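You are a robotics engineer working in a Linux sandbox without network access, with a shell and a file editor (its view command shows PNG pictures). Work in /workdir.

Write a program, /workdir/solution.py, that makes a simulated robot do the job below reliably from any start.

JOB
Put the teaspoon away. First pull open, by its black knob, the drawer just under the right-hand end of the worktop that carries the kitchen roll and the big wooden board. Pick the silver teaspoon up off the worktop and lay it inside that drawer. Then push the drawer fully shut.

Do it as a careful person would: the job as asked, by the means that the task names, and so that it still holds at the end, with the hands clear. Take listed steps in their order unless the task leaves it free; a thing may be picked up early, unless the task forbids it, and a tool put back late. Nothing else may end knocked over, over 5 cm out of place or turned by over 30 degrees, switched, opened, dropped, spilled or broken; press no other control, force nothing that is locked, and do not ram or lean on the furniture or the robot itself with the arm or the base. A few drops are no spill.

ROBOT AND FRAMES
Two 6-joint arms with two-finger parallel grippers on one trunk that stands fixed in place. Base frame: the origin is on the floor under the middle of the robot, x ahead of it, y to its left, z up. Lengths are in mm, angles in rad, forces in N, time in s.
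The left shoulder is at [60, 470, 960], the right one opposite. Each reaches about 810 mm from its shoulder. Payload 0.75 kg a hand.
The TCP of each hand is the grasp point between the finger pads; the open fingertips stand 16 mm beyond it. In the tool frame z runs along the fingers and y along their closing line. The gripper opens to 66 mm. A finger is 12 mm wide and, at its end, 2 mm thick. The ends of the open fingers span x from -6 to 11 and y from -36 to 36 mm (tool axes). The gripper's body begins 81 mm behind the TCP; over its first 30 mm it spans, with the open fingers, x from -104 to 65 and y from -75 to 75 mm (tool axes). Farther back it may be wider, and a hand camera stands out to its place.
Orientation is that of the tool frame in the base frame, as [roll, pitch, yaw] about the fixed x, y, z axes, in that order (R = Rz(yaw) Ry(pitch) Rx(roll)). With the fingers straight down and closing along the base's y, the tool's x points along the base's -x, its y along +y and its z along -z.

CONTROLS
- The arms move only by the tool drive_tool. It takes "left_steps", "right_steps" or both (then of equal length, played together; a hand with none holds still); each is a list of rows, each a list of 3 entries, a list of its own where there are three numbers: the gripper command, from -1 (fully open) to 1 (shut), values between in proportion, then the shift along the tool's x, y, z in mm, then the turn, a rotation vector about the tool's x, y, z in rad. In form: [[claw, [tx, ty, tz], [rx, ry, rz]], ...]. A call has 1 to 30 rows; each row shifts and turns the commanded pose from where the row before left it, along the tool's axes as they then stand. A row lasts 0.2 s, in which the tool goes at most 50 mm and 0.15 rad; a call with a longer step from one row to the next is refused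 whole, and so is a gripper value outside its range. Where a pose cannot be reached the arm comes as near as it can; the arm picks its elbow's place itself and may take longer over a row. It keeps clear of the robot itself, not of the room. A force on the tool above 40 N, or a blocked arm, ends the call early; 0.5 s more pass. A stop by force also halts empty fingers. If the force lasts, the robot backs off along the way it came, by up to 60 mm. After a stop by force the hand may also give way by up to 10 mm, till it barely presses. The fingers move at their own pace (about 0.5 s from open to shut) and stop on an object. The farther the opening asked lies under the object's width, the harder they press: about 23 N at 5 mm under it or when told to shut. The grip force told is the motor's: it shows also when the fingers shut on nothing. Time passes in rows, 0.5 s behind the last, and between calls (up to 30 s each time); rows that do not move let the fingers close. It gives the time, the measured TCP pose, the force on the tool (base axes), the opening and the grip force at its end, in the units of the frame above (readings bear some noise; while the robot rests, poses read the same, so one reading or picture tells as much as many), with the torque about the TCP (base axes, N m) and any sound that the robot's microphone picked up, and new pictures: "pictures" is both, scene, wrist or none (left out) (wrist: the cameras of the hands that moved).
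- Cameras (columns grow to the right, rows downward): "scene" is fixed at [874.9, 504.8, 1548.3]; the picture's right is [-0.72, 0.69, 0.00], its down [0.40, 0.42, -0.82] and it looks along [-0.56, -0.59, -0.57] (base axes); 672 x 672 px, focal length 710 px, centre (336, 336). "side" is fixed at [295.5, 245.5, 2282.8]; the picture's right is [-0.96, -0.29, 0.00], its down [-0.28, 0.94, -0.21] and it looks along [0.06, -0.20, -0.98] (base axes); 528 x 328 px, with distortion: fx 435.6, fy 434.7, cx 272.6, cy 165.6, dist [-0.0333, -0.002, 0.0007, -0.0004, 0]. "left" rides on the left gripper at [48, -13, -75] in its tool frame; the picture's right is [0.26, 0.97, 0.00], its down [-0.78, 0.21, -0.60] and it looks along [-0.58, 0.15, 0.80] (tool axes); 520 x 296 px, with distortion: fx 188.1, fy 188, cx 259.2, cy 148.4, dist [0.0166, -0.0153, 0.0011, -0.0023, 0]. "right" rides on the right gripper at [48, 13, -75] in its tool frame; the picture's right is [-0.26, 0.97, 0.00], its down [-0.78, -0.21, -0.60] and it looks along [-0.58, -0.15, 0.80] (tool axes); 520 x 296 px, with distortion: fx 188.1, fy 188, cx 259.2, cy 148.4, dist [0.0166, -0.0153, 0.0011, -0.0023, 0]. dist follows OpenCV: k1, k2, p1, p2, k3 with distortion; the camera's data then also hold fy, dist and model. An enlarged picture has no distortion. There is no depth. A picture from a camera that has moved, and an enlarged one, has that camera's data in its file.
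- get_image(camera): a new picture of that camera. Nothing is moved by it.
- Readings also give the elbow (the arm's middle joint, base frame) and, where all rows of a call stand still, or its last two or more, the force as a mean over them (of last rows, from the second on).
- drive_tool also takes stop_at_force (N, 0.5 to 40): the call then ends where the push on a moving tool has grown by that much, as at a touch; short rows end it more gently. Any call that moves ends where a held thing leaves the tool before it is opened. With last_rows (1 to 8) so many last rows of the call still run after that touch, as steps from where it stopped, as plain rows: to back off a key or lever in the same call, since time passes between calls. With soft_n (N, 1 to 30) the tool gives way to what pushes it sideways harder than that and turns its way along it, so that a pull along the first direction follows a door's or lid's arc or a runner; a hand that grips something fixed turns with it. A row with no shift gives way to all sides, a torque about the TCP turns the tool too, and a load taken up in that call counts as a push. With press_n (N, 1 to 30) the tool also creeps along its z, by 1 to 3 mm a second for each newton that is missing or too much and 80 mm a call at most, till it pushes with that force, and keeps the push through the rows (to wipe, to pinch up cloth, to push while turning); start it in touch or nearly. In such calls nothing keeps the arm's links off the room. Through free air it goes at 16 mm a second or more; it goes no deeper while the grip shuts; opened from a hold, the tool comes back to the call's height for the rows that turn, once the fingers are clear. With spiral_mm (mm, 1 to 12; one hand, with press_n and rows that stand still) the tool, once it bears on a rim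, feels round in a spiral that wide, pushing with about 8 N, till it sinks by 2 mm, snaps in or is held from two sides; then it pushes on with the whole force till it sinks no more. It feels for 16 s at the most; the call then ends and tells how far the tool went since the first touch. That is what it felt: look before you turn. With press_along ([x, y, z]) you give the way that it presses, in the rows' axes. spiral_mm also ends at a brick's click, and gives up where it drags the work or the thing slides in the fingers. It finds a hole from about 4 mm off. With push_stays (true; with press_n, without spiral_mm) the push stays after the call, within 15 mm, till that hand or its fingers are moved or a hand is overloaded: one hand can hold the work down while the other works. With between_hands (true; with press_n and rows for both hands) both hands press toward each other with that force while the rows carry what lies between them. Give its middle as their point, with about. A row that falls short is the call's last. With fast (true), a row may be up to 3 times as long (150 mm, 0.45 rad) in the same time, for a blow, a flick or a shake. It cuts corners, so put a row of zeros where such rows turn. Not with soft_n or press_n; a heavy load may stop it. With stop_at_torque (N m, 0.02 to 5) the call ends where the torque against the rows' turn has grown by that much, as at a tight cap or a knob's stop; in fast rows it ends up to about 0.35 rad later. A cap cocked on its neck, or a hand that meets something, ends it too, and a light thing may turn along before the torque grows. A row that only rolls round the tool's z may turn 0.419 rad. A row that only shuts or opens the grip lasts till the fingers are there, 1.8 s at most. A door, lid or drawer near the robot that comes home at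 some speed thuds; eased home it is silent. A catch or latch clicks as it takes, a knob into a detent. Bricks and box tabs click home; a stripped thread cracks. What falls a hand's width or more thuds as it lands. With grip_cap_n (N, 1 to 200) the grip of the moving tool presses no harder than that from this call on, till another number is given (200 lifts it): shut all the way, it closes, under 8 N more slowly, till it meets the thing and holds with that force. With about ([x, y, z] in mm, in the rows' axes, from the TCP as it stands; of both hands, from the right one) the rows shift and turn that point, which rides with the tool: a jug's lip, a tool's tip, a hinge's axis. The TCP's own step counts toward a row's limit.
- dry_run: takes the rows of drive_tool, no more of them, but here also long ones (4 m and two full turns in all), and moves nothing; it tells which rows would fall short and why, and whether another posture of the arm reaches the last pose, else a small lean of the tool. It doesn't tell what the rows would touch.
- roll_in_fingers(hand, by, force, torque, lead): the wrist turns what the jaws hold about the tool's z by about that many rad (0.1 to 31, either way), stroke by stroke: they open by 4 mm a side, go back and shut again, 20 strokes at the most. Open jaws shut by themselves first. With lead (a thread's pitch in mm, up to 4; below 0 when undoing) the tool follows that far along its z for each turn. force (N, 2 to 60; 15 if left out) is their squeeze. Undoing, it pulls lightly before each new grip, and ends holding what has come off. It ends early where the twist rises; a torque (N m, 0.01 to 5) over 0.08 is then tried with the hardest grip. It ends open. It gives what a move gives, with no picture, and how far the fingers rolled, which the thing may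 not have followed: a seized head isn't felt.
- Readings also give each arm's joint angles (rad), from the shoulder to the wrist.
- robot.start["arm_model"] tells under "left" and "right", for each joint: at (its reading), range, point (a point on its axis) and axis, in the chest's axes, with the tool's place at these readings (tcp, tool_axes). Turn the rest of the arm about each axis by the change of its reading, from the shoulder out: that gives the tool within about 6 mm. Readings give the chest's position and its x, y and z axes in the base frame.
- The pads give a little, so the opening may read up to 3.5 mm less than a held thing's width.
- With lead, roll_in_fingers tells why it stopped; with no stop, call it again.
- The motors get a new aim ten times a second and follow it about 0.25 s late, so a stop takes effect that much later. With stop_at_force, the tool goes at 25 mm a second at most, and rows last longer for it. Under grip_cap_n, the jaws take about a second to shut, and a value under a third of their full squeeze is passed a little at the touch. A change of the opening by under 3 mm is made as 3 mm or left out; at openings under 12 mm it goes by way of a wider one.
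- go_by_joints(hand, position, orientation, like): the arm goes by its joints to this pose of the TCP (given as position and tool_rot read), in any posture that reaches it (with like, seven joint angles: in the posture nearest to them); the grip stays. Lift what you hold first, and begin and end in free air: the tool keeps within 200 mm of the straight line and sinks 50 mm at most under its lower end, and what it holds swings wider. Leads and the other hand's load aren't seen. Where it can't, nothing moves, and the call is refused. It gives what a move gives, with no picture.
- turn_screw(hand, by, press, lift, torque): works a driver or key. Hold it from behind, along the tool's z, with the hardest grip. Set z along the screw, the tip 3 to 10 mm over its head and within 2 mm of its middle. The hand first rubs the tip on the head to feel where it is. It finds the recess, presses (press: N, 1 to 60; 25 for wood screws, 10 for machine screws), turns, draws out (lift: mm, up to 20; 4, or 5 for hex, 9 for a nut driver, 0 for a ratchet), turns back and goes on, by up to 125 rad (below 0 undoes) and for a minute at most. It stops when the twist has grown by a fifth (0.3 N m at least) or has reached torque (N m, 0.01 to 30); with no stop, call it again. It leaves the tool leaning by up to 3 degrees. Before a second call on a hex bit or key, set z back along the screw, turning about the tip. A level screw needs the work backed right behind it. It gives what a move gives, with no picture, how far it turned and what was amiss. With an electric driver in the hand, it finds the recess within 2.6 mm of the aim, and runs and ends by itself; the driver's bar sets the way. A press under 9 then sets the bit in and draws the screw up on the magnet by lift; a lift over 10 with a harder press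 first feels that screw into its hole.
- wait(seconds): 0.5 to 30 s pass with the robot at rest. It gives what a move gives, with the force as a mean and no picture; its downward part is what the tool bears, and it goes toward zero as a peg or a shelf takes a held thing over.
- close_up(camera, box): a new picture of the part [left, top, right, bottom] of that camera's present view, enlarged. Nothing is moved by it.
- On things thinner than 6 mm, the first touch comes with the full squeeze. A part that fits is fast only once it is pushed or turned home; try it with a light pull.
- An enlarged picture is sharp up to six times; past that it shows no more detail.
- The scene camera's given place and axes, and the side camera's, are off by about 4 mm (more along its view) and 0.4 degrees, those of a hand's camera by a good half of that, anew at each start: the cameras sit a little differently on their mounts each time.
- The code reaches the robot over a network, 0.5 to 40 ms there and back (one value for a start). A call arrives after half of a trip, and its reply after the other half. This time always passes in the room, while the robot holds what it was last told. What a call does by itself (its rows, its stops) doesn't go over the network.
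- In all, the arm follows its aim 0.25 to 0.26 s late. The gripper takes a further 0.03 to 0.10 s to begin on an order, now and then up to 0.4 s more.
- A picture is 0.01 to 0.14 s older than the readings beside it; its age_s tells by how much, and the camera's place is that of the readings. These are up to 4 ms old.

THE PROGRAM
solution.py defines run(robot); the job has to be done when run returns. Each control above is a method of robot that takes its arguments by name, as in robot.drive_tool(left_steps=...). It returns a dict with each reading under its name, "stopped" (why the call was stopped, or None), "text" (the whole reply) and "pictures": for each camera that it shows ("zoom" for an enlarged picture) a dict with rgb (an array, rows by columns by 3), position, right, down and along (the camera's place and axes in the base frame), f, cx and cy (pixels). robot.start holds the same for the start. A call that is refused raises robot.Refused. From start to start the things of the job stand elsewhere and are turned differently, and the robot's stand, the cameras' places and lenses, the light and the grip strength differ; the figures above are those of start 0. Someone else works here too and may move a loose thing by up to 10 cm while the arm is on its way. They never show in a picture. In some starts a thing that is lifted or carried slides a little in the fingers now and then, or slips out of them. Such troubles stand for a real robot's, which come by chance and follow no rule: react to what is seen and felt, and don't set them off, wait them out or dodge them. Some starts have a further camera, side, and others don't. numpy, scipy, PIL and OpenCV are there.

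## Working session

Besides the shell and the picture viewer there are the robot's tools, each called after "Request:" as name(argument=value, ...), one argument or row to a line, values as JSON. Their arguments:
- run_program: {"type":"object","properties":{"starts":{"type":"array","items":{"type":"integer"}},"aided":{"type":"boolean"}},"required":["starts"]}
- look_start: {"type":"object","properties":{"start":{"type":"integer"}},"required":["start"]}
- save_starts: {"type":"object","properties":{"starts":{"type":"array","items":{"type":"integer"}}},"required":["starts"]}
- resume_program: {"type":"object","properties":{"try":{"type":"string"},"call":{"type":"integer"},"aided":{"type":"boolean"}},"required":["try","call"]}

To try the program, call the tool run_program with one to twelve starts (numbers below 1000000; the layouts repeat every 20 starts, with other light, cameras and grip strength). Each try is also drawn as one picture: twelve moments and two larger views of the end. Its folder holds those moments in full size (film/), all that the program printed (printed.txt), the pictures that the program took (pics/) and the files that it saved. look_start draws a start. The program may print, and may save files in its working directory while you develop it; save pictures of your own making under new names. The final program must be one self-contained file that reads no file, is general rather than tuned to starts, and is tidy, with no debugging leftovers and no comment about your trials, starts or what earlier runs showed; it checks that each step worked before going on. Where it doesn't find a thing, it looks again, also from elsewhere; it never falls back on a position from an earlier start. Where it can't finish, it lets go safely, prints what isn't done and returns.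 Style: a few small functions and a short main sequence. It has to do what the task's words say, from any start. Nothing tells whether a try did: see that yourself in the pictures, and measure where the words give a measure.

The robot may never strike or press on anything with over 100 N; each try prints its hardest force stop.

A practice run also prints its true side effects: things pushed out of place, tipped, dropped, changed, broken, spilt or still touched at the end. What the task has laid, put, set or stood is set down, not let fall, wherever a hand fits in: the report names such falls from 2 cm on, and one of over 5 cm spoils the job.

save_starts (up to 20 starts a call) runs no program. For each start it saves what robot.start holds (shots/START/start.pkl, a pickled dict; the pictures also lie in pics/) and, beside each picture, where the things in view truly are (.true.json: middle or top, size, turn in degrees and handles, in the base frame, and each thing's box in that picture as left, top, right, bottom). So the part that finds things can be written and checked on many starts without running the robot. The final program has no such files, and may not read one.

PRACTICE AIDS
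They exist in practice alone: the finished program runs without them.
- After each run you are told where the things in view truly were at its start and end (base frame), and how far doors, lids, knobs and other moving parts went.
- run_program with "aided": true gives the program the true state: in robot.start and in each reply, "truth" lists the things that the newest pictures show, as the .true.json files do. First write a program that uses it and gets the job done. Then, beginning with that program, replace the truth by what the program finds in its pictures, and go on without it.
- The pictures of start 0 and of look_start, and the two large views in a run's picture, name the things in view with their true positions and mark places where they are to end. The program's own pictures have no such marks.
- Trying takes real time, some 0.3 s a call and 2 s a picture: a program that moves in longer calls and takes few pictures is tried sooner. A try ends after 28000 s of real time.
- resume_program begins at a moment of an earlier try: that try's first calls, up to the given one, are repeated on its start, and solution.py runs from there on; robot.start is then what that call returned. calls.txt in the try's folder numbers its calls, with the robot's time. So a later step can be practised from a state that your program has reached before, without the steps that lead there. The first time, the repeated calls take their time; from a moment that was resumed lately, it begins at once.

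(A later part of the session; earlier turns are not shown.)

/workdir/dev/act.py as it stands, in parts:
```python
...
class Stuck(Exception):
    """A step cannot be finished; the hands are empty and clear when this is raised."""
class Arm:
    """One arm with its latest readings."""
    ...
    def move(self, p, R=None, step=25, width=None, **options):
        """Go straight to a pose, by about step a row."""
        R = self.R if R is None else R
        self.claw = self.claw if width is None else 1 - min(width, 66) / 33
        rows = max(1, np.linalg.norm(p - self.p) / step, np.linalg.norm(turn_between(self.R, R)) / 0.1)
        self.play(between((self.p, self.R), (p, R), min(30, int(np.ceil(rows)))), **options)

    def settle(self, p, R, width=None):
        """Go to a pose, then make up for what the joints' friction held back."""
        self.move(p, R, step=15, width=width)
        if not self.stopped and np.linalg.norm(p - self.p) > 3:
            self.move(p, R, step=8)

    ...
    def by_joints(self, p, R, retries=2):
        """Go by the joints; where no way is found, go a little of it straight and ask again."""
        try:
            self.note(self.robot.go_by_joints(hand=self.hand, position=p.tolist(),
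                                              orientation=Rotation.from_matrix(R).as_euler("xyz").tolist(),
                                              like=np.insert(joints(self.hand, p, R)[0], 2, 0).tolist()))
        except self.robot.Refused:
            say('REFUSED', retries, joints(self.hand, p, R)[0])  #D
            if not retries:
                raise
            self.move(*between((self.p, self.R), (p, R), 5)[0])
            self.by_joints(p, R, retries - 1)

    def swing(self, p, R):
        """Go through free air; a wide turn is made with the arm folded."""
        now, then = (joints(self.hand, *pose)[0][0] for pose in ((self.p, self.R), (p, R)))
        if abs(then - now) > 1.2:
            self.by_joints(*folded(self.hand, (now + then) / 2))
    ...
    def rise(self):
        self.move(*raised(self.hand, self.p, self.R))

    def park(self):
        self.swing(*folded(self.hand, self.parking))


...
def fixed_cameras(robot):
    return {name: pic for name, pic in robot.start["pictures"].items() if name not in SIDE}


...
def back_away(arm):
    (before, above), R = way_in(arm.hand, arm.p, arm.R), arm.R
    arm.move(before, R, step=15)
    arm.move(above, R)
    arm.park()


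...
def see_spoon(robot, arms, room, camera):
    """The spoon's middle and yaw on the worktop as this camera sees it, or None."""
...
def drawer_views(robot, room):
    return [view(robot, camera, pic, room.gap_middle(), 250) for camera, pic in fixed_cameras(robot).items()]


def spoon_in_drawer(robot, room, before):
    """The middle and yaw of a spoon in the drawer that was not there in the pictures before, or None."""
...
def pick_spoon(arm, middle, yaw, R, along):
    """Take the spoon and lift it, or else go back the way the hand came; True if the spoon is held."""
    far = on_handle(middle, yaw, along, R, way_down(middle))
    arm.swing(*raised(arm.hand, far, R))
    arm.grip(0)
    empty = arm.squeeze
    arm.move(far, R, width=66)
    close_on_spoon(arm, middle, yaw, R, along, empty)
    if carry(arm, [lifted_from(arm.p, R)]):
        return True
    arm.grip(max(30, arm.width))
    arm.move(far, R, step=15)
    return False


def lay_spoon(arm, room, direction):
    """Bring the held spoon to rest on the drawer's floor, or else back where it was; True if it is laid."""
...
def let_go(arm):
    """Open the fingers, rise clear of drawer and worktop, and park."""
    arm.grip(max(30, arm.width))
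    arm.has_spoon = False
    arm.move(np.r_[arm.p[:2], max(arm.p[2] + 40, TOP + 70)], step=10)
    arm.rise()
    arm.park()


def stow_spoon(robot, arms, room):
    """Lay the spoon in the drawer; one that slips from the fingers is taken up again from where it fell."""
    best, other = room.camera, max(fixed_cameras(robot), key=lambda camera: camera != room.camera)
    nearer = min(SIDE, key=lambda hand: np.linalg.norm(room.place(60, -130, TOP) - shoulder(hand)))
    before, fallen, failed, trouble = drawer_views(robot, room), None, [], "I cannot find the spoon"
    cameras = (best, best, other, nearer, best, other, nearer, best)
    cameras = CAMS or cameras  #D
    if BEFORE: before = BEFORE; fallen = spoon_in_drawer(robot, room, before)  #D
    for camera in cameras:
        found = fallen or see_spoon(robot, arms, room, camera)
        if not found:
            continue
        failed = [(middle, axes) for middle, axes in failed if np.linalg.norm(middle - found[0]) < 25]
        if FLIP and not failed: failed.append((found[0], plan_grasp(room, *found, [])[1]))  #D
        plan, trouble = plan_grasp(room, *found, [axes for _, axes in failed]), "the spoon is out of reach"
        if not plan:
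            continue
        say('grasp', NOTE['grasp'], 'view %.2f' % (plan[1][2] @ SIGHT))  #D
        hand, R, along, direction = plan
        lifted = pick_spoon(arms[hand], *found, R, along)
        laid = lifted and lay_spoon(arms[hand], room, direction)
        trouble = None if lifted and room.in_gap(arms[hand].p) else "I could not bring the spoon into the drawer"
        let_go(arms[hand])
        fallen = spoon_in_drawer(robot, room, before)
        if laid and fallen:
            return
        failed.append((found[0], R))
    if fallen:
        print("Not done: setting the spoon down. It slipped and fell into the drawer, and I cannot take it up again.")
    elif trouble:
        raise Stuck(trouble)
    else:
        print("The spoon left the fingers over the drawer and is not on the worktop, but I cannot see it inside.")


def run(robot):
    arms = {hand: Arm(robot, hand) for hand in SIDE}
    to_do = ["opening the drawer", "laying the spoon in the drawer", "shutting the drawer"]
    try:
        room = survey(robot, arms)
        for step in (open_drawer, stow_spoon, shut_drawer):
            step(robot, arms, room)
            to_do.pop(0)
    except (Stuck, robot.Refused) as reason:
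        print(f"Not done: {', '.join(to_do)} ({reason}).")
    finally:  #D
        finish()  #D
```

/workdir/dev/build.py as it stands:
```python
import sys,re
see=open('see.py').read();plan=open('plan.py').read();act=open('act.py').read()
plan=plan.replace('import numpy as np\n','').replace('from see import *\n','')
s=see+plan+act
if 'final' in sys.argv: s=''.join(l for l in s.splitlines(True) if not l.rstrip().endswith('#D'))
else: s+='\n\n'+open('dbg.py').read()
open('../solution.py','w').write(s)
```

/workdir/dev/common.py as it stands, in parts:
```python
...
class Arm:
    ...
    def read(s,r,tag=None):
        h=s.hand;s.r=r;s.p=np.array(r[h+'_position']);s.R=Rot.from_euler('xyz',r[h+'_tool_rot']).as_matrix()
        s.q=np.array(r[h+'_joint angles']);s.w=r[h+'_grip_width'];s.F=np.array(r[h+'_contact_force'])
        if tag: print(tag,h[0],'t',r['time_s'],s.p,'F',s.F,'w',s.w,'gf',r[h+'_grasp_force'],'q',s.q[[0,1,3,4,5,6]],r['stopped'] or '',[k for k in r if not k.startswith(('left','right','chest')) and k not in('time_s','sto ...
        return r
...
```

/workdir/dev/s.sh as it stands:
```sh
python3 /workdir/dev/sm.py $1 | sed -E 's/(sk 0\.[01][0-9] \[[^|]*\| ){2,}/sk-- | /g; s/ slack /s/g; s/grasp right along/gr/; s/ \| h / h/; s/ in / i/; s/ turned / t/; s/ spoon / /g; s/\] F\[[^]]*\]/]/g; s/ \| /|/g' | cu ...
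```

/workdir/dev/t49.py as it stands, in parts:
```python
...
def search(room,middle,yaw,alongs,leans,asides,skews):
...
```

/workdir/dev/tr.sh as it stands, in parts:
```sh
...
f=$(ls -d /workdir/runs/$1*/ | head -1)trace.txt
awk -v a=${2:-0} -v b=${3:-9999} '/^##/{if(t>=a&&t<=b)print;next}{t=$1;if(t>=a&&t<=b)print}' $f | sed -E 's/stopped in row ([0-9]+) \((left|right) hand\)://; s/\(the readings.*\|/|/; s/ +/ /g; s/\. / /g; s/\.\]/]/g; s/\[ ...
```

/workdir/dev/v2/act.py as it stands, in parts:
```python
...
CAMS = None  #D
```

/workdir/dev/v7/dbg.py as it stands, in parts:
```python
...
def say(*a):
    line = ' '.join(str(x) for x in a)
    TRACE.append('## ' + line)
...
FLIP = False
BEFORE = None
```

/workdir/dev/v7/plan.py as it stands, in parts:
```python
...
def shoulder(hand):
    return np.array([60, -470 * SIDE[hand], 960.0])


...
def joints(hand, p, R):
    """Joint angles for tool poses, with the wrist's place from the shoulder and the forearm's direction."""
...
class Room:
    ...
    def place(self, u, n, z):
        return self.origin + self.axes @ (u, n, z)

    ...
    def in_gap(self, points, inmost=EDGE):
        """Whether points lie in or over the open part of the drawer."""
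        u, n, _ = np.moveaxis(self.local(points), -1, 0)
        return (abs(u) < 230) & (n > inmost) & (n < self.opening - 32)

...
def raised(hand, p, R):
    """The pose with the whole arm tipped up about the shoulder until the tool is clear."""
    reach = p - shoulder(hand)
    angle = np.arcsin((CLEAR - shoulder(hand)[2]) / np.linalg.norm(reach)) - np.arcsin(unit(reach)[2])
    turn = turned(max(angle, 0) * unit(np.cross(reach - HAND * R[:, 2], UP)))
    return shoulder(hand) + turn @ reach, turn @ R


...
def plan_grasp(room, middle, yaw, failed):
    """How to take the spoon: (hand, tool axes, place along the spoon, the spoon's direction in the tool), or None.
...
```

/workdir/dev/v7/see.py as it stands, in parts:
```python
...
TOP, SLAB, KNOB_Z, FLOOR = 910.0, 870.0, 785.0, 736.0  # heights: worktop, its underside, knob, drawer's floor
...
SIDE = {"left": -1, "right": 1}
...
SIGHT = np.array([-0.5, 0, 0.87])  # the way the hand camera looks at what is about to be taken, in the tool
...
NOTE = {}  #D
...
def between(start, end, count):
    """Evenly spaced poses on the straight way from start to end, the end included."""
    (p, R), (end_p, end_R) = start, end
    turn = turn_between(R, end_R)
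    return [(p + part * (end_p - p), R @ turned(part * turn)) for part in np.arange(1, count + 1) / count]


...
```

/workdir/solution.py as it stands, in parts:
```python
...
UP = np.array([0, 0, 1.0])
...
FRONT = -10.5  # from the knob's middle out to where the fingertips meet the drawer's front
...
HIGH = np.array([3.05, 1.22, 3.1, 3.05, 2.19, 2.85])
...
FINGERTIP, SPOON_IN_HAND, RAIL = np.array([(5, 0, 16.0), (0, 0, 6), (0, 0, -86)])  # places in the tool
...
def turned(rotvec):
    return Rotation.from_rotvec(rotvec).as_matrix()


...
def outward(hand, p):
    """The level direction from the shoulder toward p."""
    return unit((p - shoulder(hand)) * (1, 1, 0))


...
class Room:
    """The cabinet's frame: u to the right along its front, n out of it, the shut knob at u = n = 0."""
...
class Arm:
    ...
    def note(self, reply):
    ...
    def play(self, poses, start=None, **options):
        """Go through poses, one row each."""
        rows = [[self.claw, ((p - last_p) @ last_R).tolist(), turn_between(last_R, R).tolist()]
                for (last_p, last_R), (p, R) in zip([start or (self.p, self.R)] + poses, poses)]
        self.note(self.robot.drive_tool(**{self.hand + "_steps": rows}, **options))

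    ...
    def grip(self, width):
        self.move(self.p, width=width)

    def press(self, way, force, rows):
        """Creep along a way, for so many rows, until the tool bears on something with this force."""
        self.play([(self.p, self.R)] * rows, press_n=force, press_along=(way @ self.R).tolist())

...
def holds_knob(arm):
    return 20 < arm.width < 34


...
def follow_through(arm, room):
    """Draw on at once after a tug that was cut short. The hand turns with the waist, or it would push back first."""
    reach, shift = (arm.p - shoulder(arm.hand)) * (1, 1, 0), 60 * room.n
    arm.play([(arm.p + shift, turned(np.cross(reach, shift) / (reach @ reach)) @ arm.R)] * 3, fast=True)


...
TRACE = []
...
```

```bash
cd /workdir/dev && python3 - <<'E'
s=open('act.py').read()
def rep(a,b):
    global s
    assert s.count(a)==1,(s.count(a),a)
    s=s.replace(a,b)
rep('''    def settle(self, p, R, width=None):
''','''    def retreat(self, p, R=None, step=25):
        """Move away into free air. The joints' friction alone can set off a force stop, so go on after one."""
        for _ in range(4):
            self.move(p, R, step)
            if not self.stopped:
                return

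    def settle(self, p, R, width=None):
''')
rep('''        """Go by the joints; where no way is found, go a little of it straight and ask again."""
''','''        """Go by the joints. Where no way is found, first go a little of it straight; after a stop, first rise."""
''')
rep('''            self.move(*between((self.p, self.R), (p, R), 5)[0])
            self.by_joints(p, R, retries - 1)
''','''            self.move(*between((self.p, self.R), (p, R), 5)[0])
        else:
            if not (self.stopped and retries):
                return
            self.rise()
        self.by_joints(p, R, retries - 1)
''')
rep('''        self.move(*raised(self.hand, self.p, self.R))
''','''        self.retreat(*raised(self.hand, self.p, self.R))
''')
rep('''    arm.move(before, R, step=15)
    arm.move(above, R)
''','''    arm.retreat(before, R, step=15)
    arm.retreat(above, R)
''')
rep('''    arm.move(far, R, step=15)
    return False
''','''    arm.retreat(far, R, step=15)
    return False
''')
rep('''    arm.move(np.r_[arm.p[:2], max(arm.p[2] + 40, TOP + 70)], step=10)
''','''    arm.retreat(np.r_[arm.p[:2], max(arm.p[2] + 40, TOP + 70)], step=10)
''')
i=s.index('def stow_spoon'); j=s.index('def run(robot)')
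s=s[:i]+'''def stow_spoon(robot, arms, room):
    """Lay the spoon in the drawer; one that slips from the fingers is taken up again from where it fell."""
    best, other = room.camera, max(fixed_cameras(robot), key=lambda camera: camera != room.camera)
    nearer = min(SIDE, key=lambda hand: np.linalg.norm(room.place(60, -130, TOP) - shoulder(hand)))
    before, inside, laid, failed, trouble = drawer_views(robot, room), None, False, [], "I cannot find the spoon"
    cameras = (best, best, other, nearer, best, other, nearer, best)
    cameras = CAMS or cameras  #D
    if BEFORE: before = BEFORE; inside = spoon_in_drawer(robot, room, before)  #D
    for camera in cameras:
        found = see_spoon(robot, arms, room, camera) or inside
        if laid and inside and found is inside:
            break
        if not found:
            continue
        failed = [(middle, axes) for middle, axes in failed if np.linalg.norm(middle - found[0]) < 25]
        if FLIP and not failed: failed.append((found[0], plan_grasp(room, *found, [])[1]))  #D
        plan, trouble = plan_grasp(room, *found, [axes for _, axes in failed]), "the spoon is out of reach"
        if not plan:
            continue
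        say('grasp', NOTE['grasp'], 'view %.2f' % (plan[1][2] @ SIGHT))  #D
        hand, R, along, direction = plan
        lifted = pick_spoon(arms[hand], *found, R, along)
        laid = lay_spoon(arms[hand], room, direction) if lifted else laid
        trouble = None if lifted and room.in_gap(arms[hand].p) else "I could not bring the spoon into the drawer"
        let_go(arms[hand])
        inside = spoon_in_drawer(robot, room, before)
        failed.append((found[0], R))
    if inside and not laid:
        print("Not done: setting the spoon down. It slipped and fell into the drawer, and I cannot take it up again.")
    elif not inside and trouble:
        raise Stuck(trouble)
    elif not inside:
        print("The spoon left the fingers over the drawer and is not on the worktop, but I cannot see it inside.")


'''+s[j:]
open('act.py','w').write(s)
E
grep -n "3[3-8]\.[0-9] s" ../runs/093_start397/calls.txt; grep -n "scene knob" ../runs/093_start397/trace.txt | head -1; python3 - <<'E'
import json
for f in ['/workdir/shots/17/pics/000_scene.true.json']:
    pass
E
ls ../shots/17; grep -n "Room(" t4[248].py | head -3
```

```text
22:22 33.4 s drive_tool
23:23 35.2 s drive_tool
24:24 36.0 s drive_tool
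25:25 37.3 s go_by_joints
26:26 38.7 s go_by_joints
27:27 38.7 s close_up
28:28 38.8 s close_up
29:29 38.9 s close_up
30:30 38.9 s close_up
87:87 134.6 s go_by_joints
88:88 136.2 s go_by_joints
89:89 136.2 s close_up
90:90 136.2 s close_up
135:135 233.2 s drive_tool
136:136 235.0 s drive_tool
187:187 334.1 s drive_tool
188:188 338.8 s drive_tool
9:## scene knob 0.48 [ -2.6  -1.1 785. ]
pics
start.pkl
t42.py:10:    r=Room(k,n);r.opening=widest_opening(r)-9
t44.py:10:    r=Room(k+np.r_[rng.normal(0,7,2),0],turned(rng.normal(0,0.012)*UP)@n);out=[]
t48.py:11:    r=Room(k+np.r_[rng.normal(0,7,2),0],turned(rng.normal(0,0.012)*UP)@n);out=[]
```

```bash
cd /workdir/dev && python3 - <<'E'
s=open('act.py').read()
a='''        found = see_spoon(robot, arms, room, camera) or inside
        if laid and inside and found is inside:
            break
        if not found:
'''
b='''        on_top = see_spoon(robot, arms, room, camera)
        if laid and inside and not on_top:
            return
        found = on_top or inside
        if not found:
'''
assert a in s
open('act.py','w').write(s.replace(a,b))
E
python3 build.py && cat >> ../solution.py <<'E'

def run(robot):
    arm = Arm(robot, 'right'); arm.parking = -0.8; arm.claw = 1 - 54 / 33
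    arm.retreat(arm.p + 354 * UP - 40 * outward('right', arm.p))
    arm.park()
    print('\n'.join(l[:170] for l in TRACE))
E
```

```text
(no output)
```

Request:
resume_program(
  try="093_start397",
  call=24,
  aided=true,
)

```text
start 397: the program ran to its end; ended at 44 s after 3 calls; force stops 2, the hardest at 41 N; side effects: none; picture: runs/094_start397/film.png
truly, at the start (base frame, mm): cutlery drawer middle [710.0, -236.0, 763.0], slid to 0.0 (shut 0.0, open 410.0); teaspoon middle [672.0, -230.0, 917.0], turned -31.0 degrees; magnetic planner middle [-76.0, -952.0, 1070.0], turned 135.0 degrees
truly, at the end (base frame, mm): cutlery drawer middle [599.0, -125.0, 763.0], slid to 156.7 (shut 0.0, open 410.0); teaspoon middle [672.0, -230.0, 917.0], turned -31.0 degrees; magnetic planner middle [-76.0, -952.0, 1070.0], turned 135.0 degrees
truly, parts that move: cutlery drawer slides from 0 (shut) to 410 (open) mm: 0 at the start, 0 to 156.7 on the way, 156.7 at the end; cereal cupboard door turns from 0 (shut) to 100 (open) degrees: 0 at the start, 0 to 0 on the way, 0 at the end
 36.0 r [373.  24. 807.] F[ -6. -22.   8.] w54.4 g0 q[ 1.34  1.09  1.12 -1.39  1.31  0.2 ]  STOP stopped in row 2 (right hand): the force on the tool passed its limit at 
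 39.6 r [ 352.   -7. 1137.] F[ 1. -1. -9.] w54.4 g0 q[ 1.36  0.52  1.04 -1.27  1.51 -0.47]   | 156.7 spoon  -31.0 0
 41.8 r [ 256. -414. 1107.] F[10.  4.  7.] w54.4 g0 q[ 0.29 -0.49  1.88 -0.01  1.76 -0.  ]   | 156.7 spoon  -31.0 0
 43.7 r [ 201. -614. 1107.] F[ 2. -2. -0.] w54.4 g0 q[-0.79 -0.5   1.89  0.    1.77  0.  ]   | 156.7 spoon  -31.0 0
```

```bash
cd /workdir/dev && python3 build.py
```

```text
(no output)
```

Request:
run_program(
  starts=[400,401,402,403,405,406,407,408,409,410,411,412],
)

```text
start 400: the program ran to its end; ended at 198 s after 106 calls; force stops 1, the hardest at 43 N; side effects: none; picture: runs/095_start400/film.png
truly, at the start (base frame, mm): cutlery drawer middle [745.0, -272.0, 763.0], slid to 0.0 (shut 0.0, open 410.0); teaspoon middle [598.0, -169.0, 917.0], turned 12.0 degrees; toddler beaker middle [525.0, -355.0, 953.0], turned -135.0 degrees
truly, at the end (base frame, mm): cutlery drawer middle [745.0, -272.0, 763.0], slid to 0.0 (shut 0.0, open 410.0); teaspoon middle [657.0, -260.0, 743.0], turned 56.0 degrees; toddler beaker middle [525.0, -355.0, 953.0], turned -135.0 degrees
truly, parts that move: cutlery drawer slides from 0 (shut) to 410 (open) mm: 0 at the start, 0 to 279.7 on the way, 0 at the end; cereal cupboard door turns from 0 (shut) to 100 (open) degrees: 0 at the start, 0 to 0 on the way, 0 at the end

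start 401: the program ran to its end; ended at 195 s after 106 calls; force stops 0; side effects: none; picture: runs/095_start401/film.png
truly, at the start (base frame, mm): cutlery drawer middle [745.0, -272.0, 763.0], slid to 0.0 (shut 0.0, open 410.0); teaspoon middle [634.0, -160.0, 917.0], turned -109.0 degrees; magnetic planner middle [-40.0, -988.0, 1070.0], turned 135.0 degrees
truly, at the end (base frame, mm): cutlery drawer middle [745.0, -272.0, 763.0], slid to -0.0 (shut 0.0, open 410.0); teaspoon middle [654.0, -277.0, 743.0], turned -147.0 degrees; toddler beaker middle [524.0, -354.0, 953.0], turned -135.0 degrees; magnetic planner middle [-40.0, -988.0, 1070.0], turned 135.0 degrees
truly, parts that move: cutlery drawer slides from 0 (shut) to 410 (open) mm: 0 at the start, 0 to 275.2 on the way, -0 at the end; cereal cupboard door turns from 0 (shut) to 100 (open) degrees: 0 at the start, 0 to 0 on the way, 0 at the end

start 402: the program ran to its end; ended at 163 s after 92 calls; force stops 0; side effects: none; picture: runs/095_start402/film.png
truly, at the start (base frame, mm): cutlery drawer middle [781.0, -519.0, 763.0], slid to 0.0 (shut 0.0, open 410.0); teaspoon middle [671.0, -483.0, 917.0], turned 118.0 degrees; toddler beaker middle [588.0, -684.0, 953.0], turned -135.0 degrees
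truly, at the end (base frame, mm): cutlery drawer middle [781.0, -519.0, 763.0], slid to 0.0 (shut 0.0, open 410.0); teaspoon middle [675.0, -544.0, 743.0], turned 63.0 degrees; coffee pod middle [163.0, 940.0, 939.0], turned -135.0 degrees; coffee pod middle [212.0, 990.0, 939.0], turned -135.0 degrees; toddler beaker middle [588.0, -684.0, 953.0], turned -135.0 degrees
truly, parts that move: cutlery drawer slides from 0 (shut) to 410 (open) mm: 0 at the start, 0 to 294 on the way, 0 at the end; cereal cupboard door turns from 0 (shut) to 100 (open) degrees: 0 at the start, 0 to 0 on the way, 0 at the end; utensil drawer slides from 0 (shut) to 410 (open) mm: 0 at the start, 0 to 0 on the way, 0 at the end

start 403: the program ran to its end; ended at 182 s after 98 calls; force stops 1, the hardest at 40 N; side effects: none; picture: runs/095_start403/film.png
truly, at the start (base frame, mm): cutlery drawer middle [710.0, -165.0, 763.0], slid to 0.0 (shut 0.0, open 410.0); teaspoon middle [628.0, -199.0, 917.0], turned -14.0 degrees; magnetic planner middle [-76.0, -882.0, 1070.0], turned 135.0 degrees
truly, at the end (base frame, mm): cutlery drawer middle [710.0, -165.0, 763.0], slid to 0.0 (shut 0.0, open 410.0); teaspoon middle [620.0, -157.0, 743.0], turned 48.0 degrees; magnetic planner middle [-76.0, -882.0, 1070.0], turned 135.0 degrees
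truly, parts that move: cutlery drawer slides from 0 (shut) to 410 (open) mm: 0 at the start, 0 to 276.5 on the way, 0 at the end; cereal cupboard door turns from 0 (shut) to 100 (open) degrees: 0 at the start, 0 to 0 on the way, 0 at the end; utensil drawer slides from 0 (shut) to 410 (open) mm: 0 at the start, 0 to 0 on the way, 0 at the end

start 405: the program ran to its end; ended at 193 s after 102 calls; force stops 1, the hardest at 46 N; side effects: none; picture: runs/095_start405/film.png
truly, at the start (base frame, mm): cutlery drawer middle [710.0, -236.0, 763.0], slid to 0.0 (shut 0.0, open 410.0); teaspoon middle [612.0, -203.0, 917.0], turned -77.0 degrees; magnetic planner middle [-75.0, -952.0, 1070.0], turned 135.0 degrees
truly, at the end (base frame, mm): cutlery drawer middle [710.0, -236.0, 763.0], slid to 0.0 (shut 0.0, open 410.0); teaspoon middle [590.0, -293.0, 743.0], turned 22.0 degrees; magnetic planner middle [-75.0, -952.0, 1070.0], turned 135.0 degrees; toddler beaker middle [508.0, -339.0, 953.0], turned -135.0 degrees
truly, parts that move: cutlery drawer slides from 0 (shut) to 410 (open) mm: 0 at the start, 0 to 282 on the way, 0 at the end; cereal cupboard door turns from 0 (shut) to 100 (open) degrees: 0 at the start, 0 to 0 on the way, 0 at the end

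start 406: the program ran to its end; ended at 211 s after 111 calls; force stops 0; side effects: none; picture: runs/095_start406/film.png
truly, at the start (base frame, mm): cutlery drawer middle [710.0, -236.0, 763.0], slid to 0.0 (shut 0.0, open 410.0); teaspoon middle [607.0, -93.0, 917.0], turned 160.0 degrees
truly, at the end (base frame, mm): cutlery drawer middle [710.0, -236.0, 763.0], slid to 0.0 (shut 0.0, open 410.0); teaspoon middle [605.0, -226.0, 743.0], turned -132.0 degrees; magnetic planner middle [-76.0, -952.0, 1070.0], turned 135.0 degrees
truly, parts that move: cutlery drawer slides from 0 (shut) to 410 (open) mm: 0 at the start, 0 to 276 on the way, 0 at the end; cereal cupboard door turns from 0 (shut) to 100 (open) degrees: 0 at the start, 0 to 0 on the way, 0 at the end

start 407: the program ran to its end; ended at 173 s after 94 calls; force stops 0; side effects: none; picture: runs/095_start407/film.png
truly, at the start (base frame, mm): cutlery drawer middle [781.0, -378.0, 763.0], slid to 0.0 (shut 0.0, open 410.0); teaspoon middle [679.0, -245.0, 917.0], turned 170.0 degrees; toddler beaker middle [556.0, -457.0, 953.0], turned -135.0 degrees
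truly, at the end (base frame, mm): cutlery drawer middle [781.0, -378.0, 763.0], slid to 0.0 (shut 0.0, open 410.0); teaspoon middle [698.0, -370.0, 743.0], turned -151.0 degrees; toddler beaker middle [556.0, -457.0, 953.0], turned -135.0 degrees
truly, parts that move: cutlery drawer slides from 0 (shut) to 410 (open) mm: 0 at the start, 0 to 278.2 on the way, 0 at the end; cereal cupboard door turns from 0 (shut) to 100 (open) degrees: 0 at the start, 0 to 0 on the way, 0 at the end

start 408: the program ran to its end; ended at 264 s after 146 calls; force stops 4, the hardest at 54 N; side effects: none; picture: runs/095_start408/film.png
truly, at the start (base frame, mm): cutlery drawer middle [710.0, -236.0, 763.0], slid to 0.0 (shut 0.0, open 410.0); teaspoon middle [528.0, -227.0, 917.0], turned 114.0 degrees; magnetic planner middle [-76.0, -952.0, 1070.0], turned 135.0 degrees
truly, at the end (base frame, mm): cutlery drawer middle [710.0, -236.0, 763.0], slid to 0.0 (shut 0.0, open 410.0); teaspoon middle [618.0, -255.0, 743.0], turned 44.0 degrees; magnetic planner middle [-76.0, -952.0, 1070.0], turned 135.0 degrees
truly, parts that move: cutlery drawer slides from 0 (shut) to 410 (open) mm: 0 at the start, 0 to 276.4 on the way, 0 at the end; cereal cupboard door turns from 0 (shut) to 100 (open) degrees: 0 at the start, 0 to 0 on the way, 0 at the end

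start 409: the program ran to its end; ended at 648 s after 433 calls; force stops 37, the hardest at 64 N; side effects: none; picture: runs/095_start409/film.png
truly, at the start (base frame, mm): cutlery drawer middle [781.0, -236.0, 763.0], slid to 0.0 (shut 0.0, open 410.0); teaspoon middle [647.0, -107.0, 917.0], turned -140.0 degrees; magnetic planner middle [-5.0, -952.0, 1070.0], turned 135.0 degrees; toddler beaker middle [595.0, -395.0, 953.0], turned -135.0 degrees
truly, at the end (base frame, mm): cutlery drawer middle [736.0, -191.0, 763.0], slid to 63.7 (shut 0.0, open 410.0); teaspoon middle [647.0, -107.0, 917.0], turned -140.0 degrees; magnetic planner middle [-5.0, -952.0, 1070.0], turned 135.0 degrees
truly, parts that move: cutlery drawer slides from 0 (shut) to 410 (open) mm: 0 at the start, 0 to 63.7 on the way, 63.7 at the end; cereal cupboard door turns from 0 (shut) to 100 (open) degrees: 0 at the start, 0 to 0 on the way, 0 at the end
Not done: opening the drawer, laying the spoon in the drawer, shutting the drawer (the drawer did not open far enough).

start 410: the program ran to its end; ended at 209 s after 109 calls; force stops 0; side effects: none; picture: runs/095_start410/film.png
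truly, at the start (base frame, mm): cutlery drawer middle [710.0, -236.0, 763.0], slid to 0.0 (shut 0.0, open 410.0); teaspoon middle [553.0, -175.0, 917.0], turned -75.0 degrees; toddler beaker middle [586.0, -333.0, 953.0], turned -135.0 degrees
truly, at the end (base frame, mm): cutlery drawer middle [710.0, -236.0, 763.0], slid to 0.0 (shut 0.0, open 410.0); teaspoon middle [603.0, -243.0, 743.0], turned -157.0 degrees; magnetic planner middle [-75.0, -952.0, 1070.0], turned 135.0 degrees
truly, parts that move: cutlery drawer slides from 0 (shut) to 410 (open) mm: 0 at the start, 0 to 273.9 on the way, 0 at the end; cereal cupboard door turns from 0 (shut) to 100 (open) degrees: 0 at the start, 0 to 0 on the way, 0 at the end; utensil drawer slides from 0 (shut) to 410 (open) mm: 0 at the start, 0 to 0 on the way, 0 at the end

start 411: the program ran to its end; ended at 191 s after 102 calls; force stops 0; side effects: none; picture: runs/095_start411/film.png
truly, at the start (base frame, mm): cutlery drawer middle [745.0, -272.0, 763.0], slid to 0.0 (shut 0.0, open 410.0); teaspoon middle [576.0, -240.0, 917.0], turned -165.0 degrees; magnetic planner middle [-40.0, -988.0, 1070.0], turned 135.0 degrees
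truly, at the end (base frame, mm): cutlery drawer middle [745.0, -272.0, 763.0], slid to 0.0 (shut 0.0, open 410.0); teaspoon middle [608.0, -311.0, 743.0], turned -151.0 degrees; magnetic planner middle [-40.0, -988.0, 1070.0], turned 135.0 degrees
truly, parts that move: cutlery drawer slides from 0 (shut) to 410 (open) mm: 0 at the start, 0 to 277.2 on the way, 0 at the end; cereal cupboard door turns from 0 (shut) to 100 (open) degrees: 0 at the start, 0 to 0 on the way, 0 at the end

start 412: the program ran to its end; ended at 199 s after 118 calls; force stops 1, the hardest at 40 N; side effects: none; picture: runs/095_start412/film.png
truly, at the start (base frame, mm): cutlery drawer middle [675.0, -272.0, 763.0], slid to 0.0 (shut 0.0, open 410.0); teaspoon middle [622.0, -209.0, 917.0], turned -39.0 degrees; toddler beaker middle [467.0, -368.0, 953.0], turned -135.0 degrees
truly, at the end (base frame, mm): cutlery drawer middle [675.0, -272.0, 763.0], slid to 0.0 (shut 0.0, open 410.0); teaspoon middle [586.0, -282.0, 743.0], turned 37.0 degrees; toddler beaker middle [467.0, -368.0, 953.0], turned -135.0 degrees
truly, parts that move: cutlery drawer slides from 0 (shut) to 410 (open) mm: 0 at the start, 0 to 254.7 on the way, 0 at the end; cereal cupboard door turns from 0 (shut) to 100 (open) degrees: 0 at the start, 0 to 0 on the way, 0 at the end; utensil drawer slides from 0 (shut) to 410 (open) mm: 0 at the start, 0 to 0 on the way, 0 at the end
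```

```bash
cd /workdir/dev; ./s.sh 095_start409 3600 | sed -E 's/hk [0-9 ]+\|//g; s/\|w[0-9.]+ \[[^]]*\]//g'; echo; ./s.sh 095_start408 900; echo; for d in ../runs/095*; do grep -E "## (scene|side|left|right) spoon" $d/trace.txt | awk '{printf "%s ", $4}'; echo -n "| "; done
```

```text
095_start409 camera scene [110 -0.8 110 -0.8]|sk 0.37 [0.1 2.2/|right 0 0->95s15 [-42 18]|REFUSED 2 [0.97 0.29 1.25 -1.19 1.08 -0.54]|lean -0.03 1.9/|!F 58 N|tug 0 0.1/|lean -0.03 1.5/|!F 56 N|tug 1 0.6/|lean -0.02 1.7/|!F 50 N|tug 1 0.8/|lean -0.03 1.5/|!F 48 N|tug 1 0.8/|sk 0.37 [0 0/|right 0 0->95s15 [-42 18]|lean -0.05 2.2/|!F 50 N|tug 0 -0.5/|lean -0.03 1.9/|!F 48 N|tug 1 0.6/|lean -0.02 1.3/|!F 48 N|tug 1 0.5/|lean -0.01 1.2/|!F 56 N|tug 1 1.0/|sk 0.37 [0 0/|right 0 0->95s15 [-42 18]|lean -0.04 1.5/|!F 47 N|tug 0 -0.3/|lean -0.02 1.7/|!F 48 N|tug 1 1.0/|lean -0.04 1.7/|!F 52 N|tug 1 0.8/|lean -0.03 1.9/|!F 54 N|tug 1 0.5/|sk 0.37 [0 0/|right 0 0->95s15 [-42 18]|lean -0.03 1.5/|!F 57 N|tug 0 0.4/|lean -0.02 1.3/|!F 54 N|tug 1 0.8/|lean -0.04 1.8/|!F 52 N|tug 1 1.1/|lean -0.01 1.4/|!F 55 N|tug 1 5.6/|sk 0.37 [0 0/|right 0 0->95s15 [-42 18]|lean -0.04 1.7/|!F 47 N|tug 0 0.6/|lean -0.03 1.8/|!F 48 N|tug 1 -0.0/|lean -0.02 1.1/|!F 54 N|tug 1 1.0/|lean -0.03 1.8/|!F 46 N|tug 1 6.3/|!F 40 N|follow 13.9/|sk 0.37 [0 0/|right 0 0->95s15 [-42 18]|REFUSED 2 [0.97 0.29 1.25 -1.19 1.08 -0.54]|lean -0.04 1.6/|!F 52 N|tug 0 0.8/|lean -0.03 1.8/|!F 51 N|tug 1 0.3/|lean -0.03 1.6/|!F 50 N|tug 1 0.8/|lean -0.02 1.8/|!F 52 N|tug 1 1.5/|REFUSED 2 [0.1 -0.51 1.88 0 1.77 -0 ]|sk 0.37 [0 0/|right 0 0->95s15 [-42 18]|lean -0.04 1.8/|!F 48 N|tug 0 -0.3/|lean -0.04 1.8/|!F 50 N|tug 1 6.3/|!F 40 N|follow 15.2/|lean -0.03 1.3/|!F 58 N|tug 1 -0.2/|lean -0.02 1.5/|!F 50 N|tug 1 0.6/|sk 0.37 [0 0/|right 0 0->95s15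 [-42 18]|lean -0.03 1.4/|!F 48 N|tug 0 0.4/|lean -0.01 1.5/|!F 53 N|tug 1 1.3/|lean -0.03 2.0/|!F 49 N|tug 1 0.8/|lean -0.02 1.7/|!F 48 N|tug 1 0.5/|sk 0.37 [0 0/|right 0 0->95s15 [-42 18]|lean -0.04 1.8/|!F 64 N|tug 0 2.5/|lean -0.02 1.5/|!F 60 N|tug 1 17.5/|!F 40 N|follow 33.1/|pull 63.7/|sk 0.37 [-0 63.7/ 

095_start408 camera scene [110 -0.8 110 -0.8]|sk 0.48 [3.2 -0.7/|right 0 0->127s20 [-39 18]|hk 51 36 44 45 44|w26.5 [0.8 -0.5 8.8]|lean -0.20 3.0/|!F 48 N|tug 0 0.6/|hk 31 33 46 45 45|w26.1 [1.5 -0.8 7.7]|lean -0.19 2.9/|!F 52 N|tug 1 1.8/|hk 32 34 45|w26.5 [0.8 -0.1 8.8]|lean -0.20 3.2/|!F 48 N|tug 1 1.6/|hk 32 33 45|w26.9 [0.2 0.1 9.6]|lean -0.20 3.3/|!F 54 N|tug 1 0.9/|sk 0.48 [-0.1 0.7/|left 0 1->222s9 [-3 18]|hk 46 55 50|w26.9 [2.6 -0.1 9.7]|lean -0.20 -0.2/|tug 0 28.2/|pull 222.4/|sk 0.47 [-0.2 223/|left 0 223->285s31 [33 15]|hk 43 41 44|w26.9 [-0.7 1.3 10.3]|pull 278.6/|sk 0.47 [-0.3 276.4/|scene 0.82 [123 -79] 116.0|gr 0s28,34 [3 0 0 -3 0] view -0.87|hs 0.62 [5 0.5 0 ] 0.0 |hs 0.59 [-1 -1 0] 0.0 |down [-1.3 1.6 6 ] w32.4 |squeeze 5.5 33.4 25.4|lay u 80 turn 180s33 h0+12 i0 t2s32 rot 1.2|touch [-0.1 -0.7 2.5] w5.5 |drawer 0.94 [79 123] 44.0|drawer 0.80 [66 123] 44.0|scene 0.20 [88

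0.58 0.32 | 0.80 0.34 | 0.71 0.66 0.19 | 0.55 0.23 | 0.80 0.19 | 0.64 0.34 | 0.49 0.29 | 0.82 0.20 | | 0.64 0.17 | 0.68 0.16 | 0.70 0.21 | 
```

```bash
cd /workdir/dev && f() { sed -E 's/STOP stopped in row/STOP row/; s/\(right hand\): the force on the tool passed its limit at//; s/\(the readings.*//' | cut -c1-125; }; grep -A4 "## held" ../runs/095_start409/trace.txt | head -18 | f; echo ...; grep -A9 "## held" ../runs/095_start409/trace.txt | tail -10 | f; echo 389; grep -B1 -A9 -m1 "## held" ../runs/093_start389/trace.txt | f; for d in ../runs/0[6-9]*; do s=${d##*start}; if [ $((s%20)) = 9 ] && [ -f $d/trace.txt ]; then echo -n "${d##*/} "; grep -E "## (stroke right 0|lean|tug)" $d/trace.txt | head -5 | cut -c4- | tr '\n' '|'; echo; fi; done; grep -n "drive_tool\|go_by" ../runs/095_start409/calls.txt | sed -n 8,20p | tr '\n' ' '
```

```text
## held 26.6 tool [-0.8 -0.4  8.5]
 30.8 r [ -7. -10. 787.] F[ 11. -23.  -0.] w26.9 g33 q[ 0.8   1.19  0.97 -1.68  0.82  0.19]   | 
## lean -0.03 1.9
 31.7 r [ -7. -12. 788.] F[ 5. -5.  1.] w26.9 g33 q[ 0.79  1.16  1.03 -1.76  0.77  0.26]  STOP row 2  58 N 
## tug 0 0.1
--
## held 26.9 tool [-0.7 -0.6 10.9]
 44.2 r [ -6. -10. 787.] F[  5. -23.   0.] w26.9 g33 q[ 0.81  1.19  0.96 -1.68  0.83  0.17]   | 
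## lean -0.03 1.5
 45.0 r [ -7. -11. 787.] F[ 3. -7.  1.] w26.9 g33 q[ 0.79  1.17  1.01 -1.72  0.8   0.21]  STOP row 2  56 N 
## tug 1 0.6
--
## held 26.2 tool [ 1.7 -0.4  6.3]
 57.2 r [ -9. -10. 786.] F[  7. -22.   0.] w26.2 g33 q[ 0.8   1.2   0.96 -1.69  0.81  0.18]   | 
## lean -0.02 1.7
 58.0 r [ -9. -11. 786.] F[ 3. -8. -0.] w26.6 g33 q[ 0.79  1.17  1.03 -1.78  0.77  0.25] click STOP row 2  50 N 
## tug 1 0.8
--
...
## held 26.2 tool [ 0.5 -0.7  9. ]
633.9 r [ -9. -11. 786.] F[ 18. -19.   0.] w26.2 g33 q[ 0.8   1.2   0.95 -1.67  0.82  0.17]   | 
## lean -0.02 1.5
634.7 r [ -9.   5. 786.] F[24.  2.  6.] w26.6 g33 q[ 0.81  1.16  1.03 -1.76  0.78  0.26]  STOP row 2  60 N 
## tug 1 17.5
635.7 r [ -9.  21. 786.] F[10.  6.  2.] w26.2 g33 q[ 0.84  1.16  1.05 -1.78  0.8   0.29]  STOP row 3  40 N 
## follow 33.1
637.4 r [ -7.  51. 785.] F[ 20. -10.   4.] w26.6 g33 q[ 0.92  1.23  0.88 -1.56  0.94  0.11]   | 
## pull 63.7
638.3 r [ -9.  65. 790.] F[ 7. -3.  4.] w53.5 g0 q[ 0.94  1.24  0.87 -1.55  0.95  0.1 ]   | 
389
 24.4 r [  4. -20. 785.] F[0. 5. 4.] w26.0 g33 q[ 0.76  1.13  1.07 -1.79  0.66  0.25]   | 
## held 26.0 tool [2.9 0.  6.1]
 25.9 r [  5. -16. 784.] F[ 22. -16.   8.] w26.0 g33 q[ 0.8   1.2   0.95 -1.66  0.8   0.15]   | 
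## lean -0.12 3.5
 27.1 r [  4.  31. 786.] F[-27.  -3.  -7.] w27.4 g33 q[ 0.79  1.05  1.24 -2.1   0.55  0.56]  STOP row 2  66 N 
## tug 0 50.8
 28.1 r [  4.  58. 786.] F[6. 8. 0.] w27.6 g33 q[ 0.83  1.05  1.25 -2.1   0.57  0.56]  STOP row 3  46 N 
## follow 78.1
 30.0 r [  5. 108. 782.] F[ 21. -12.   4.] w27.2 g32 q[ 1.    1.21  0.9  -1.5   0.9   0.07]   | 
## pull 128.1
 30.9 r [  2. 123. 787.] F[17. -5.  4.] w54.0 g0 q[ 1.03  1.22  0.88 -1.5   0.91  0.08]   | 
068_start209 stroke right 0->158 slack 5 [-48.  21.]|lean -0.18 26.7|
075_start229 stroke right 0->95 slack 12 [-42.  21.]|lean -0.06 39.7|lean -0.05 2.0|tug 1 24.5|
083_start349 stroke right 0 0->127 slack 14 [-42.  21.]|lean -0.06 2.6|tug 0 63.0|
093_start389 stroke right 0 0->158 slack 5 [-48.  21.]|lean -0.12 3.5|tug 0 50.8|
095_start409 stroke right 0 0->95 slack 15 [-42.  18.]|lean -0.03 1.9|tug 0 0.1|lean -0.03 1.5|tug 1 0.6|
10:10 13.7 s go_by_joints 11:11 17.2 s drive_tool 12:12 17.9 s drive_tool 13:13 21.8 s drive_tool 14:14 23.0 s drive_tool 15:15 24.3 s drive_tool 16:16 25.5 s drive_tool 17:17 27.8 s drive_tool 18:18 29.2 s drive_tool 19:19 30.8 s drive_tool 20:20 31.7 s drive_tool 21:21 32.6 s drive_tool 22:22 33.7 s drive_tool 
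```

```bash
cd /workdir/dev && head -c 1500 variants.txt; echo; tail -n 45 x7.py; cat mk6.sh
```

```text
VARIANTS = [(0.085, [(0.28, 0.2, 0)]), (0.085, [(0.28, 0.3, 12)]), (0.085, [(0.28, 0.3, 12), (0.42, 0.4, 12)]), (0.115, [(0.32, 0, 0)]), (0.115, [(0.32, 0.25, 0)]),
  (0.0, [(0.21, 0, 0), (0.41, 0.3, 10)]), (0.05, [(0.25, 0.1, 0), (0.45, 0.3, 0)]), (0.085, [(0.28, 0.3, 30)])]


def run(robot):
    import re
    arm = Arm(robot, 'right'); arm.claw = 1.0
    n = np.array([-0.7071, 0.7071, 0]); room = Room(np.zeros(3), n)
    p, R = arm.p, arm.R
    def truth(): return [t['now'] for t in arm.reply.get('truth') or [] if t['name'] == 'cutlery drawer'][0]
    def flick2(w1, *rows):
        base, p, R = shoulder(arm.hand), arm.p, arm.R
        knob, out = p + R @ FINGERTIP - FRONT * room.n, outward(arm.hand, p)
        sideways = np.cross(out, room.n)[2]
        def pose(waist, wrist, inward):
            swing, bend = turned(waist * sideways * UP), turned(-wrist * abs(sideways) * R[:, 1])
            return base + swing @ (knob + bend @ (p - knob) - inward * out - base), swing @ bend @ R
        ok = [w for w in np.arange(-0.2, 0, 0.01) if joints(arm.hand, *pose(0, w, 0))[0][1] < HIGH[1] - 0.015]
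        lean = [pose(w1 * min(1, row / 3), min(ok, default=0) * row / 5, 0) for row in range(1, 6)]
        w = arm.width; arm.play(lean); NOTE['lean'] = '(w%.0f F%s %.2f)' % (w, (np.array(arm.reply['right_contact_force']) @ room.axes).round().astype(int), min(ok, default=0))
        if not arm.stopped:
            arm.play([pose(*r) for r in rows], start=lean[-1], fast=True)
    def attempt(*v):
        try: flick2(*v)
        except robot.Refused as e: return 'refused'
        f = re.search(r'at (\d+) N', arm.stopped or '')
        row = re.search(r'row (\d+)', arm.stopped or ''); row = 'r' + row.group(1) + ':' if row else ''
        out = NOTE['lean'] + row + '%.0f%s%s' % (truth(), '@' + f.group(1) if f else 'B' if arm.stopped else '', '' if holds_knob(arm) else 'X')
        if arm.stopped and holds_knob(arm) and (arm.p - p) @ n > 6:
            follow_through(arm, room); out += '>%.0f' % truth()
        if truth() > 15: arm.move(p + 30 * n, R, step=10)
        arm.move(p + 3 * n, R, step=10); arm.grip(45); arm.move(p + 12 * n, R, step=10); arm.move(p + 5 * n, R, step=10); arm.move(p + 3 * n, R, step=10); arm.press(-n, 5, 5); arm.grip(0)
        return out
    for v in VARIANTS:
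        print(v, *[attempt(*v) for _ in range(5)])
A, B = (0.1, 0, 0), (0.12, 0.2, 16.6)
VARIANTS = [(0.085, (0.16, 0.15, 25), (0.22, 0.25, 45)), (0.085, A, (0.12, 0.2, 13), (0.2, 0.3, 50)), (0.06, (0.14, 0.12, 22), (0.22, 0.25, 50))]
cd /workdir/dev && python3 build.py && sed -e '/    PLAN/{r p6.txt' -e 'd}' x6.py >> ../solution.py
```

```bash
cd /workdir/dev && cat > x8.py <<'E'

def run(robot):
    import re
    arm = Arm(robot, HANDNAME); arm.claw = 1.0
    n = np.array([-0.7071, 0.7071, 0]); room = Room(np.zeros(3), n)
    p0, R0 = arm.p, arm.R
    def truth(): return [t['now'] for t in arm.reply.get('truth') or [] if t['name'] == 'cutlery drawer'][0]
    def flick(w1, pre, *rows):
        base, p, R = shoulder(arm.hand), arm.p, arm.R
        knob, out = p + R @ FINGERTIP - FRONT * room.n, outward(arm.hand, p)
        sideways = np.cross(out, room.n)[2]
        def pose(waist, wrist, inward):
            swing, bend = turned(waist * sideways * UP), turned(-wrist * abs(sideways) * R[:, 1])
            return base + swing @ (knob + bend @ (p - knob) - inward * out - base), swing @ bend @ R
        ok = [w for w in np.arange(pre, max(pre, 0) + 0.001, 0.01) if joints(arm.hand, *pose(0, w, 0))[0][1] < HIGH[1] - 0.015]
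        low = min(ok, default=0)
        lean = [pose(w1 * min(1, row / 3), low * row / 5, 0) for row in range(1, 6)]
        arm.play(lean); NOTE['lean'] = '(%.0f,%.2f)' % (np.array(arm.reply[arm.hand + '_contact_force']) @ room.n, low)
        if not arm.stopped and rows:
            arm.play([pose(a, low + b, c) for a, b, c in rows], start=lean[-1], fast=True)
    def attempt(*v):
        try: flick(*v)
        except robot.Refused as e: out = 'refused'
        else:
            f = re.search(r'at (\d+) N', arm.stopped or '')
            row = re.search(r'row (\d+)', arm.stopped or ''); row = 'r' + row.group(1) + ':' if row else ''
            out = row + '%.0f%s%s%s' % (truth(), 'c' if arm.clicked else '', '@' + f.group(1) if f else 'B' if arm.stopped else '', '' if holds_knob(arm) else 'X')
            if arm.stopped and holds_knob(arm) and (arm.p - p0) @ n > 6:
                follow_through(arm, room); out += '>%.0f' % truth()
        p, R = p0, R0
        if truth() > 15: arm.move(p + 30 * n, R, step=10)
        arm.move(p + 3 * n, R, step=10); arm.grip(45); arm.move(p + 12 * n, R, step=10); arm.move(p + 5 * n, R, step=10); arm.move(p + 3 * n, R, step=10); arm.press(-n, 5, 5); arm.grip(0)
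        return out
    for v in VARIANTS:
        outs = [attempt(*v) for _ in range(REPEAT)]
        print(str(v).replace(' ', ''), NOTE['lean'], *outs)
HANDNAME = 'right'; REPEAT = 4
E
cat > v8.txt <<'E'
VARIANTS = [(0.085, -0.2), (0.13, -0.2), (0.18, -0.2),
 (0.085, -0.2, (0.1, 0.03, 0), (0.12, 0.23, 16)),
 (0.085, -0.2, (0.1, 0.2, 0), (0.12, 0.4, 16)),
 (0.085, -0.2, (0.16, 0.35, 25), (0.22, 0.45, 43)),
 (0.085, -0.2, (0.16, 0.35, 0), (0.22, 0.45, 16)),
 (0.085, -0.2, (0.22, 0.3, 0), (0.3, 0.3, 0)),
 (0.085, -0.2, (0.2, 0.42, 15)),
 (0.085, 0.25, (0.12, -0.25, 0), (0.16, 0.1, 16)),
]
E
python3 build.py && cat x8.py v8.txt >> ../solution.py
```

```text
(no output)
```

Request:
resume_program(
  try="095_start409",
  call=18,
  aided=true,
)

```text
start 409: the program ran to its end; ended at 408 s after 359 calls; force stops 32, the hardest at 78 N; side effects: far1 drawer is still touched; picture: runs/096_start409/film.png
truly, at the start (base frame, mm): cutlery drawer middle [781.0, -236.0, 763.0], slid to 0.0 (shut 0.0, open 410.0); teaspoon middle [647.0, -107.0, 917.0], turned -140.0 degrees; magnetic planner middle [-5.0, -952.0, 1070.0], turned 135.0 degrees; toddler beaker middle [595.0, -395.0, 953.0], turned -135.0 degrees
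truly, at the end (base frame, mm): cutlery drawer middle [781.0, -236.0, 763.0], slid to -0.0 (shut 0.0, open 410.0); teaspoon middle [647.0, -107.0, 917.0], turned -140.0 degrees; toddler beaker middle [595.0, -395.0, 953.0], turned -135.0 degrees; cereal cupboard door middle [647.0, -102.0, 410.0], turned to 0.0 degrees (shut 0.0, open 100.0)
truly, parts that move: cutlery drawer slides from 0 (shut) to 410 (open) mm: 0 at the start, 0 to 45 on the way, -0 at the end; cereal cupboard door turns from 0 (shut) to 100 (open) degrees: 0 at the start, 0 to 0 on the way, 0 at the end
(0.085,-0.2) (-19,-0.04) 2 2 2 1
(0.13,-0.2) (-28,-0.03) 1 1 1 1
(0.18,-0.2) (-1,-0.03) r5:1@40 r5:1@40 r5:1B r5:1@40
(0.085,-0.2,(0.1,0.03,0),(0.12,0.23,16)) (-18,-0.03) r2:0@48 r2:0@52 r2:1@49 r2:4@56
(0.085,-0.2,(0.1,0.2,0),(0.12,0.4,16)) (-19,-0.03) r2:1@54 r2:1@78 r2:1@47 r2:1@49
(0.085,-0.2,(0.16,0.35,25),(0.22,0.45,43)) (-21,-0.03) r2:1@48 r2:10@60>1 r2:0@55 r2:27@63>44
(0.085,-0.2,(0.16,0.35,0),(0.22,0.45,16)) (-17,-0.03) r2:0@62 r2:0@60>1 r2:1@58 r2:1@50>1
(0.085,-0.2,(0.22,0.3,0),(0.3,0.3,0)) (-21,-0.03) r2:1@40 r2:1@40 r2:1@40 r2:2@62
(0.085,-0.2,(0.2,0.42,15)) (-21,-0.04) refused refused refused refused
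(0.085,0.25,(0.12,-0.25,0),(0.16,0.1,16)) (-17,0.25) r2:40@58>2 r2:31@50>38 r2:35@67>1 r2:29@49>44
```

```bash
cd /workdir/dev && python3 - <<'E'
s=open('x8.py').read()
s=s.replace("    def attempt(*v):","    def attempt(mode, *v):")
s=s.replace("""                follow_through(arm, room); out += '>%.0f' % truth()
""","""                if mode == 'f': follow_through(arm, room)
                if mode == 's': arm.move(arm.p + 40 * n, R0, step=12, soft_n=8)
                if mode == 'k': arm.move(arm.p + 40 * n, step=12, soft_n=8)
                if mode == 'w': arm.note(robot.wait(seconds=1))
                if mode == 'm':
                    reach, shift = (arm.p - shoulder(arm.hand)) * (1, 1, 0), 45 * room.n
                    arm.play([(arm.p + shift, turned(np.cross(reach, shift) / (reach @ reach)) @ arm.R)] * 3)
                out += '>%.0f%s' % (truth(), '!' if arm.stopped else '')
""")
open('x8.py','w').write(s)
E
cat > v8.txt <<'E'
REPEAT = 5
V = (0.085, 0.25, (0.12, -0.25, 0), (0.16, 0.1, 16))
VARIANTS = [(m,) + V for m in 'wskm'] + [
 ('k', 0.085, 0.25, (0.12, -0.25, 0), (0.16, 0.0, 16)),
 ('k', 0.085, 0.25, (0.12, -0.25, 0), (0.16, -0.25, 16)),
 ('k', 0.085, 0.25, (0.12, -0.25, 0), (0.16, 0.1, 0)),
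 ('k', 0.085, 0.15, (0.12, -0.15, 0), (0.16, 0.1, 16)),
 ('k', 0.085, 0.25, (0.085, -0.25, 0), (0.12, 0.0, 16)),
 ('k', 0.085, 0.25, (0.16, -0.25, 0), (0.22, 0.0, 16)),
]
E
python3 build.py && cat x8.py v8.txt >> ../solution.py
```

```text
(no output)
```

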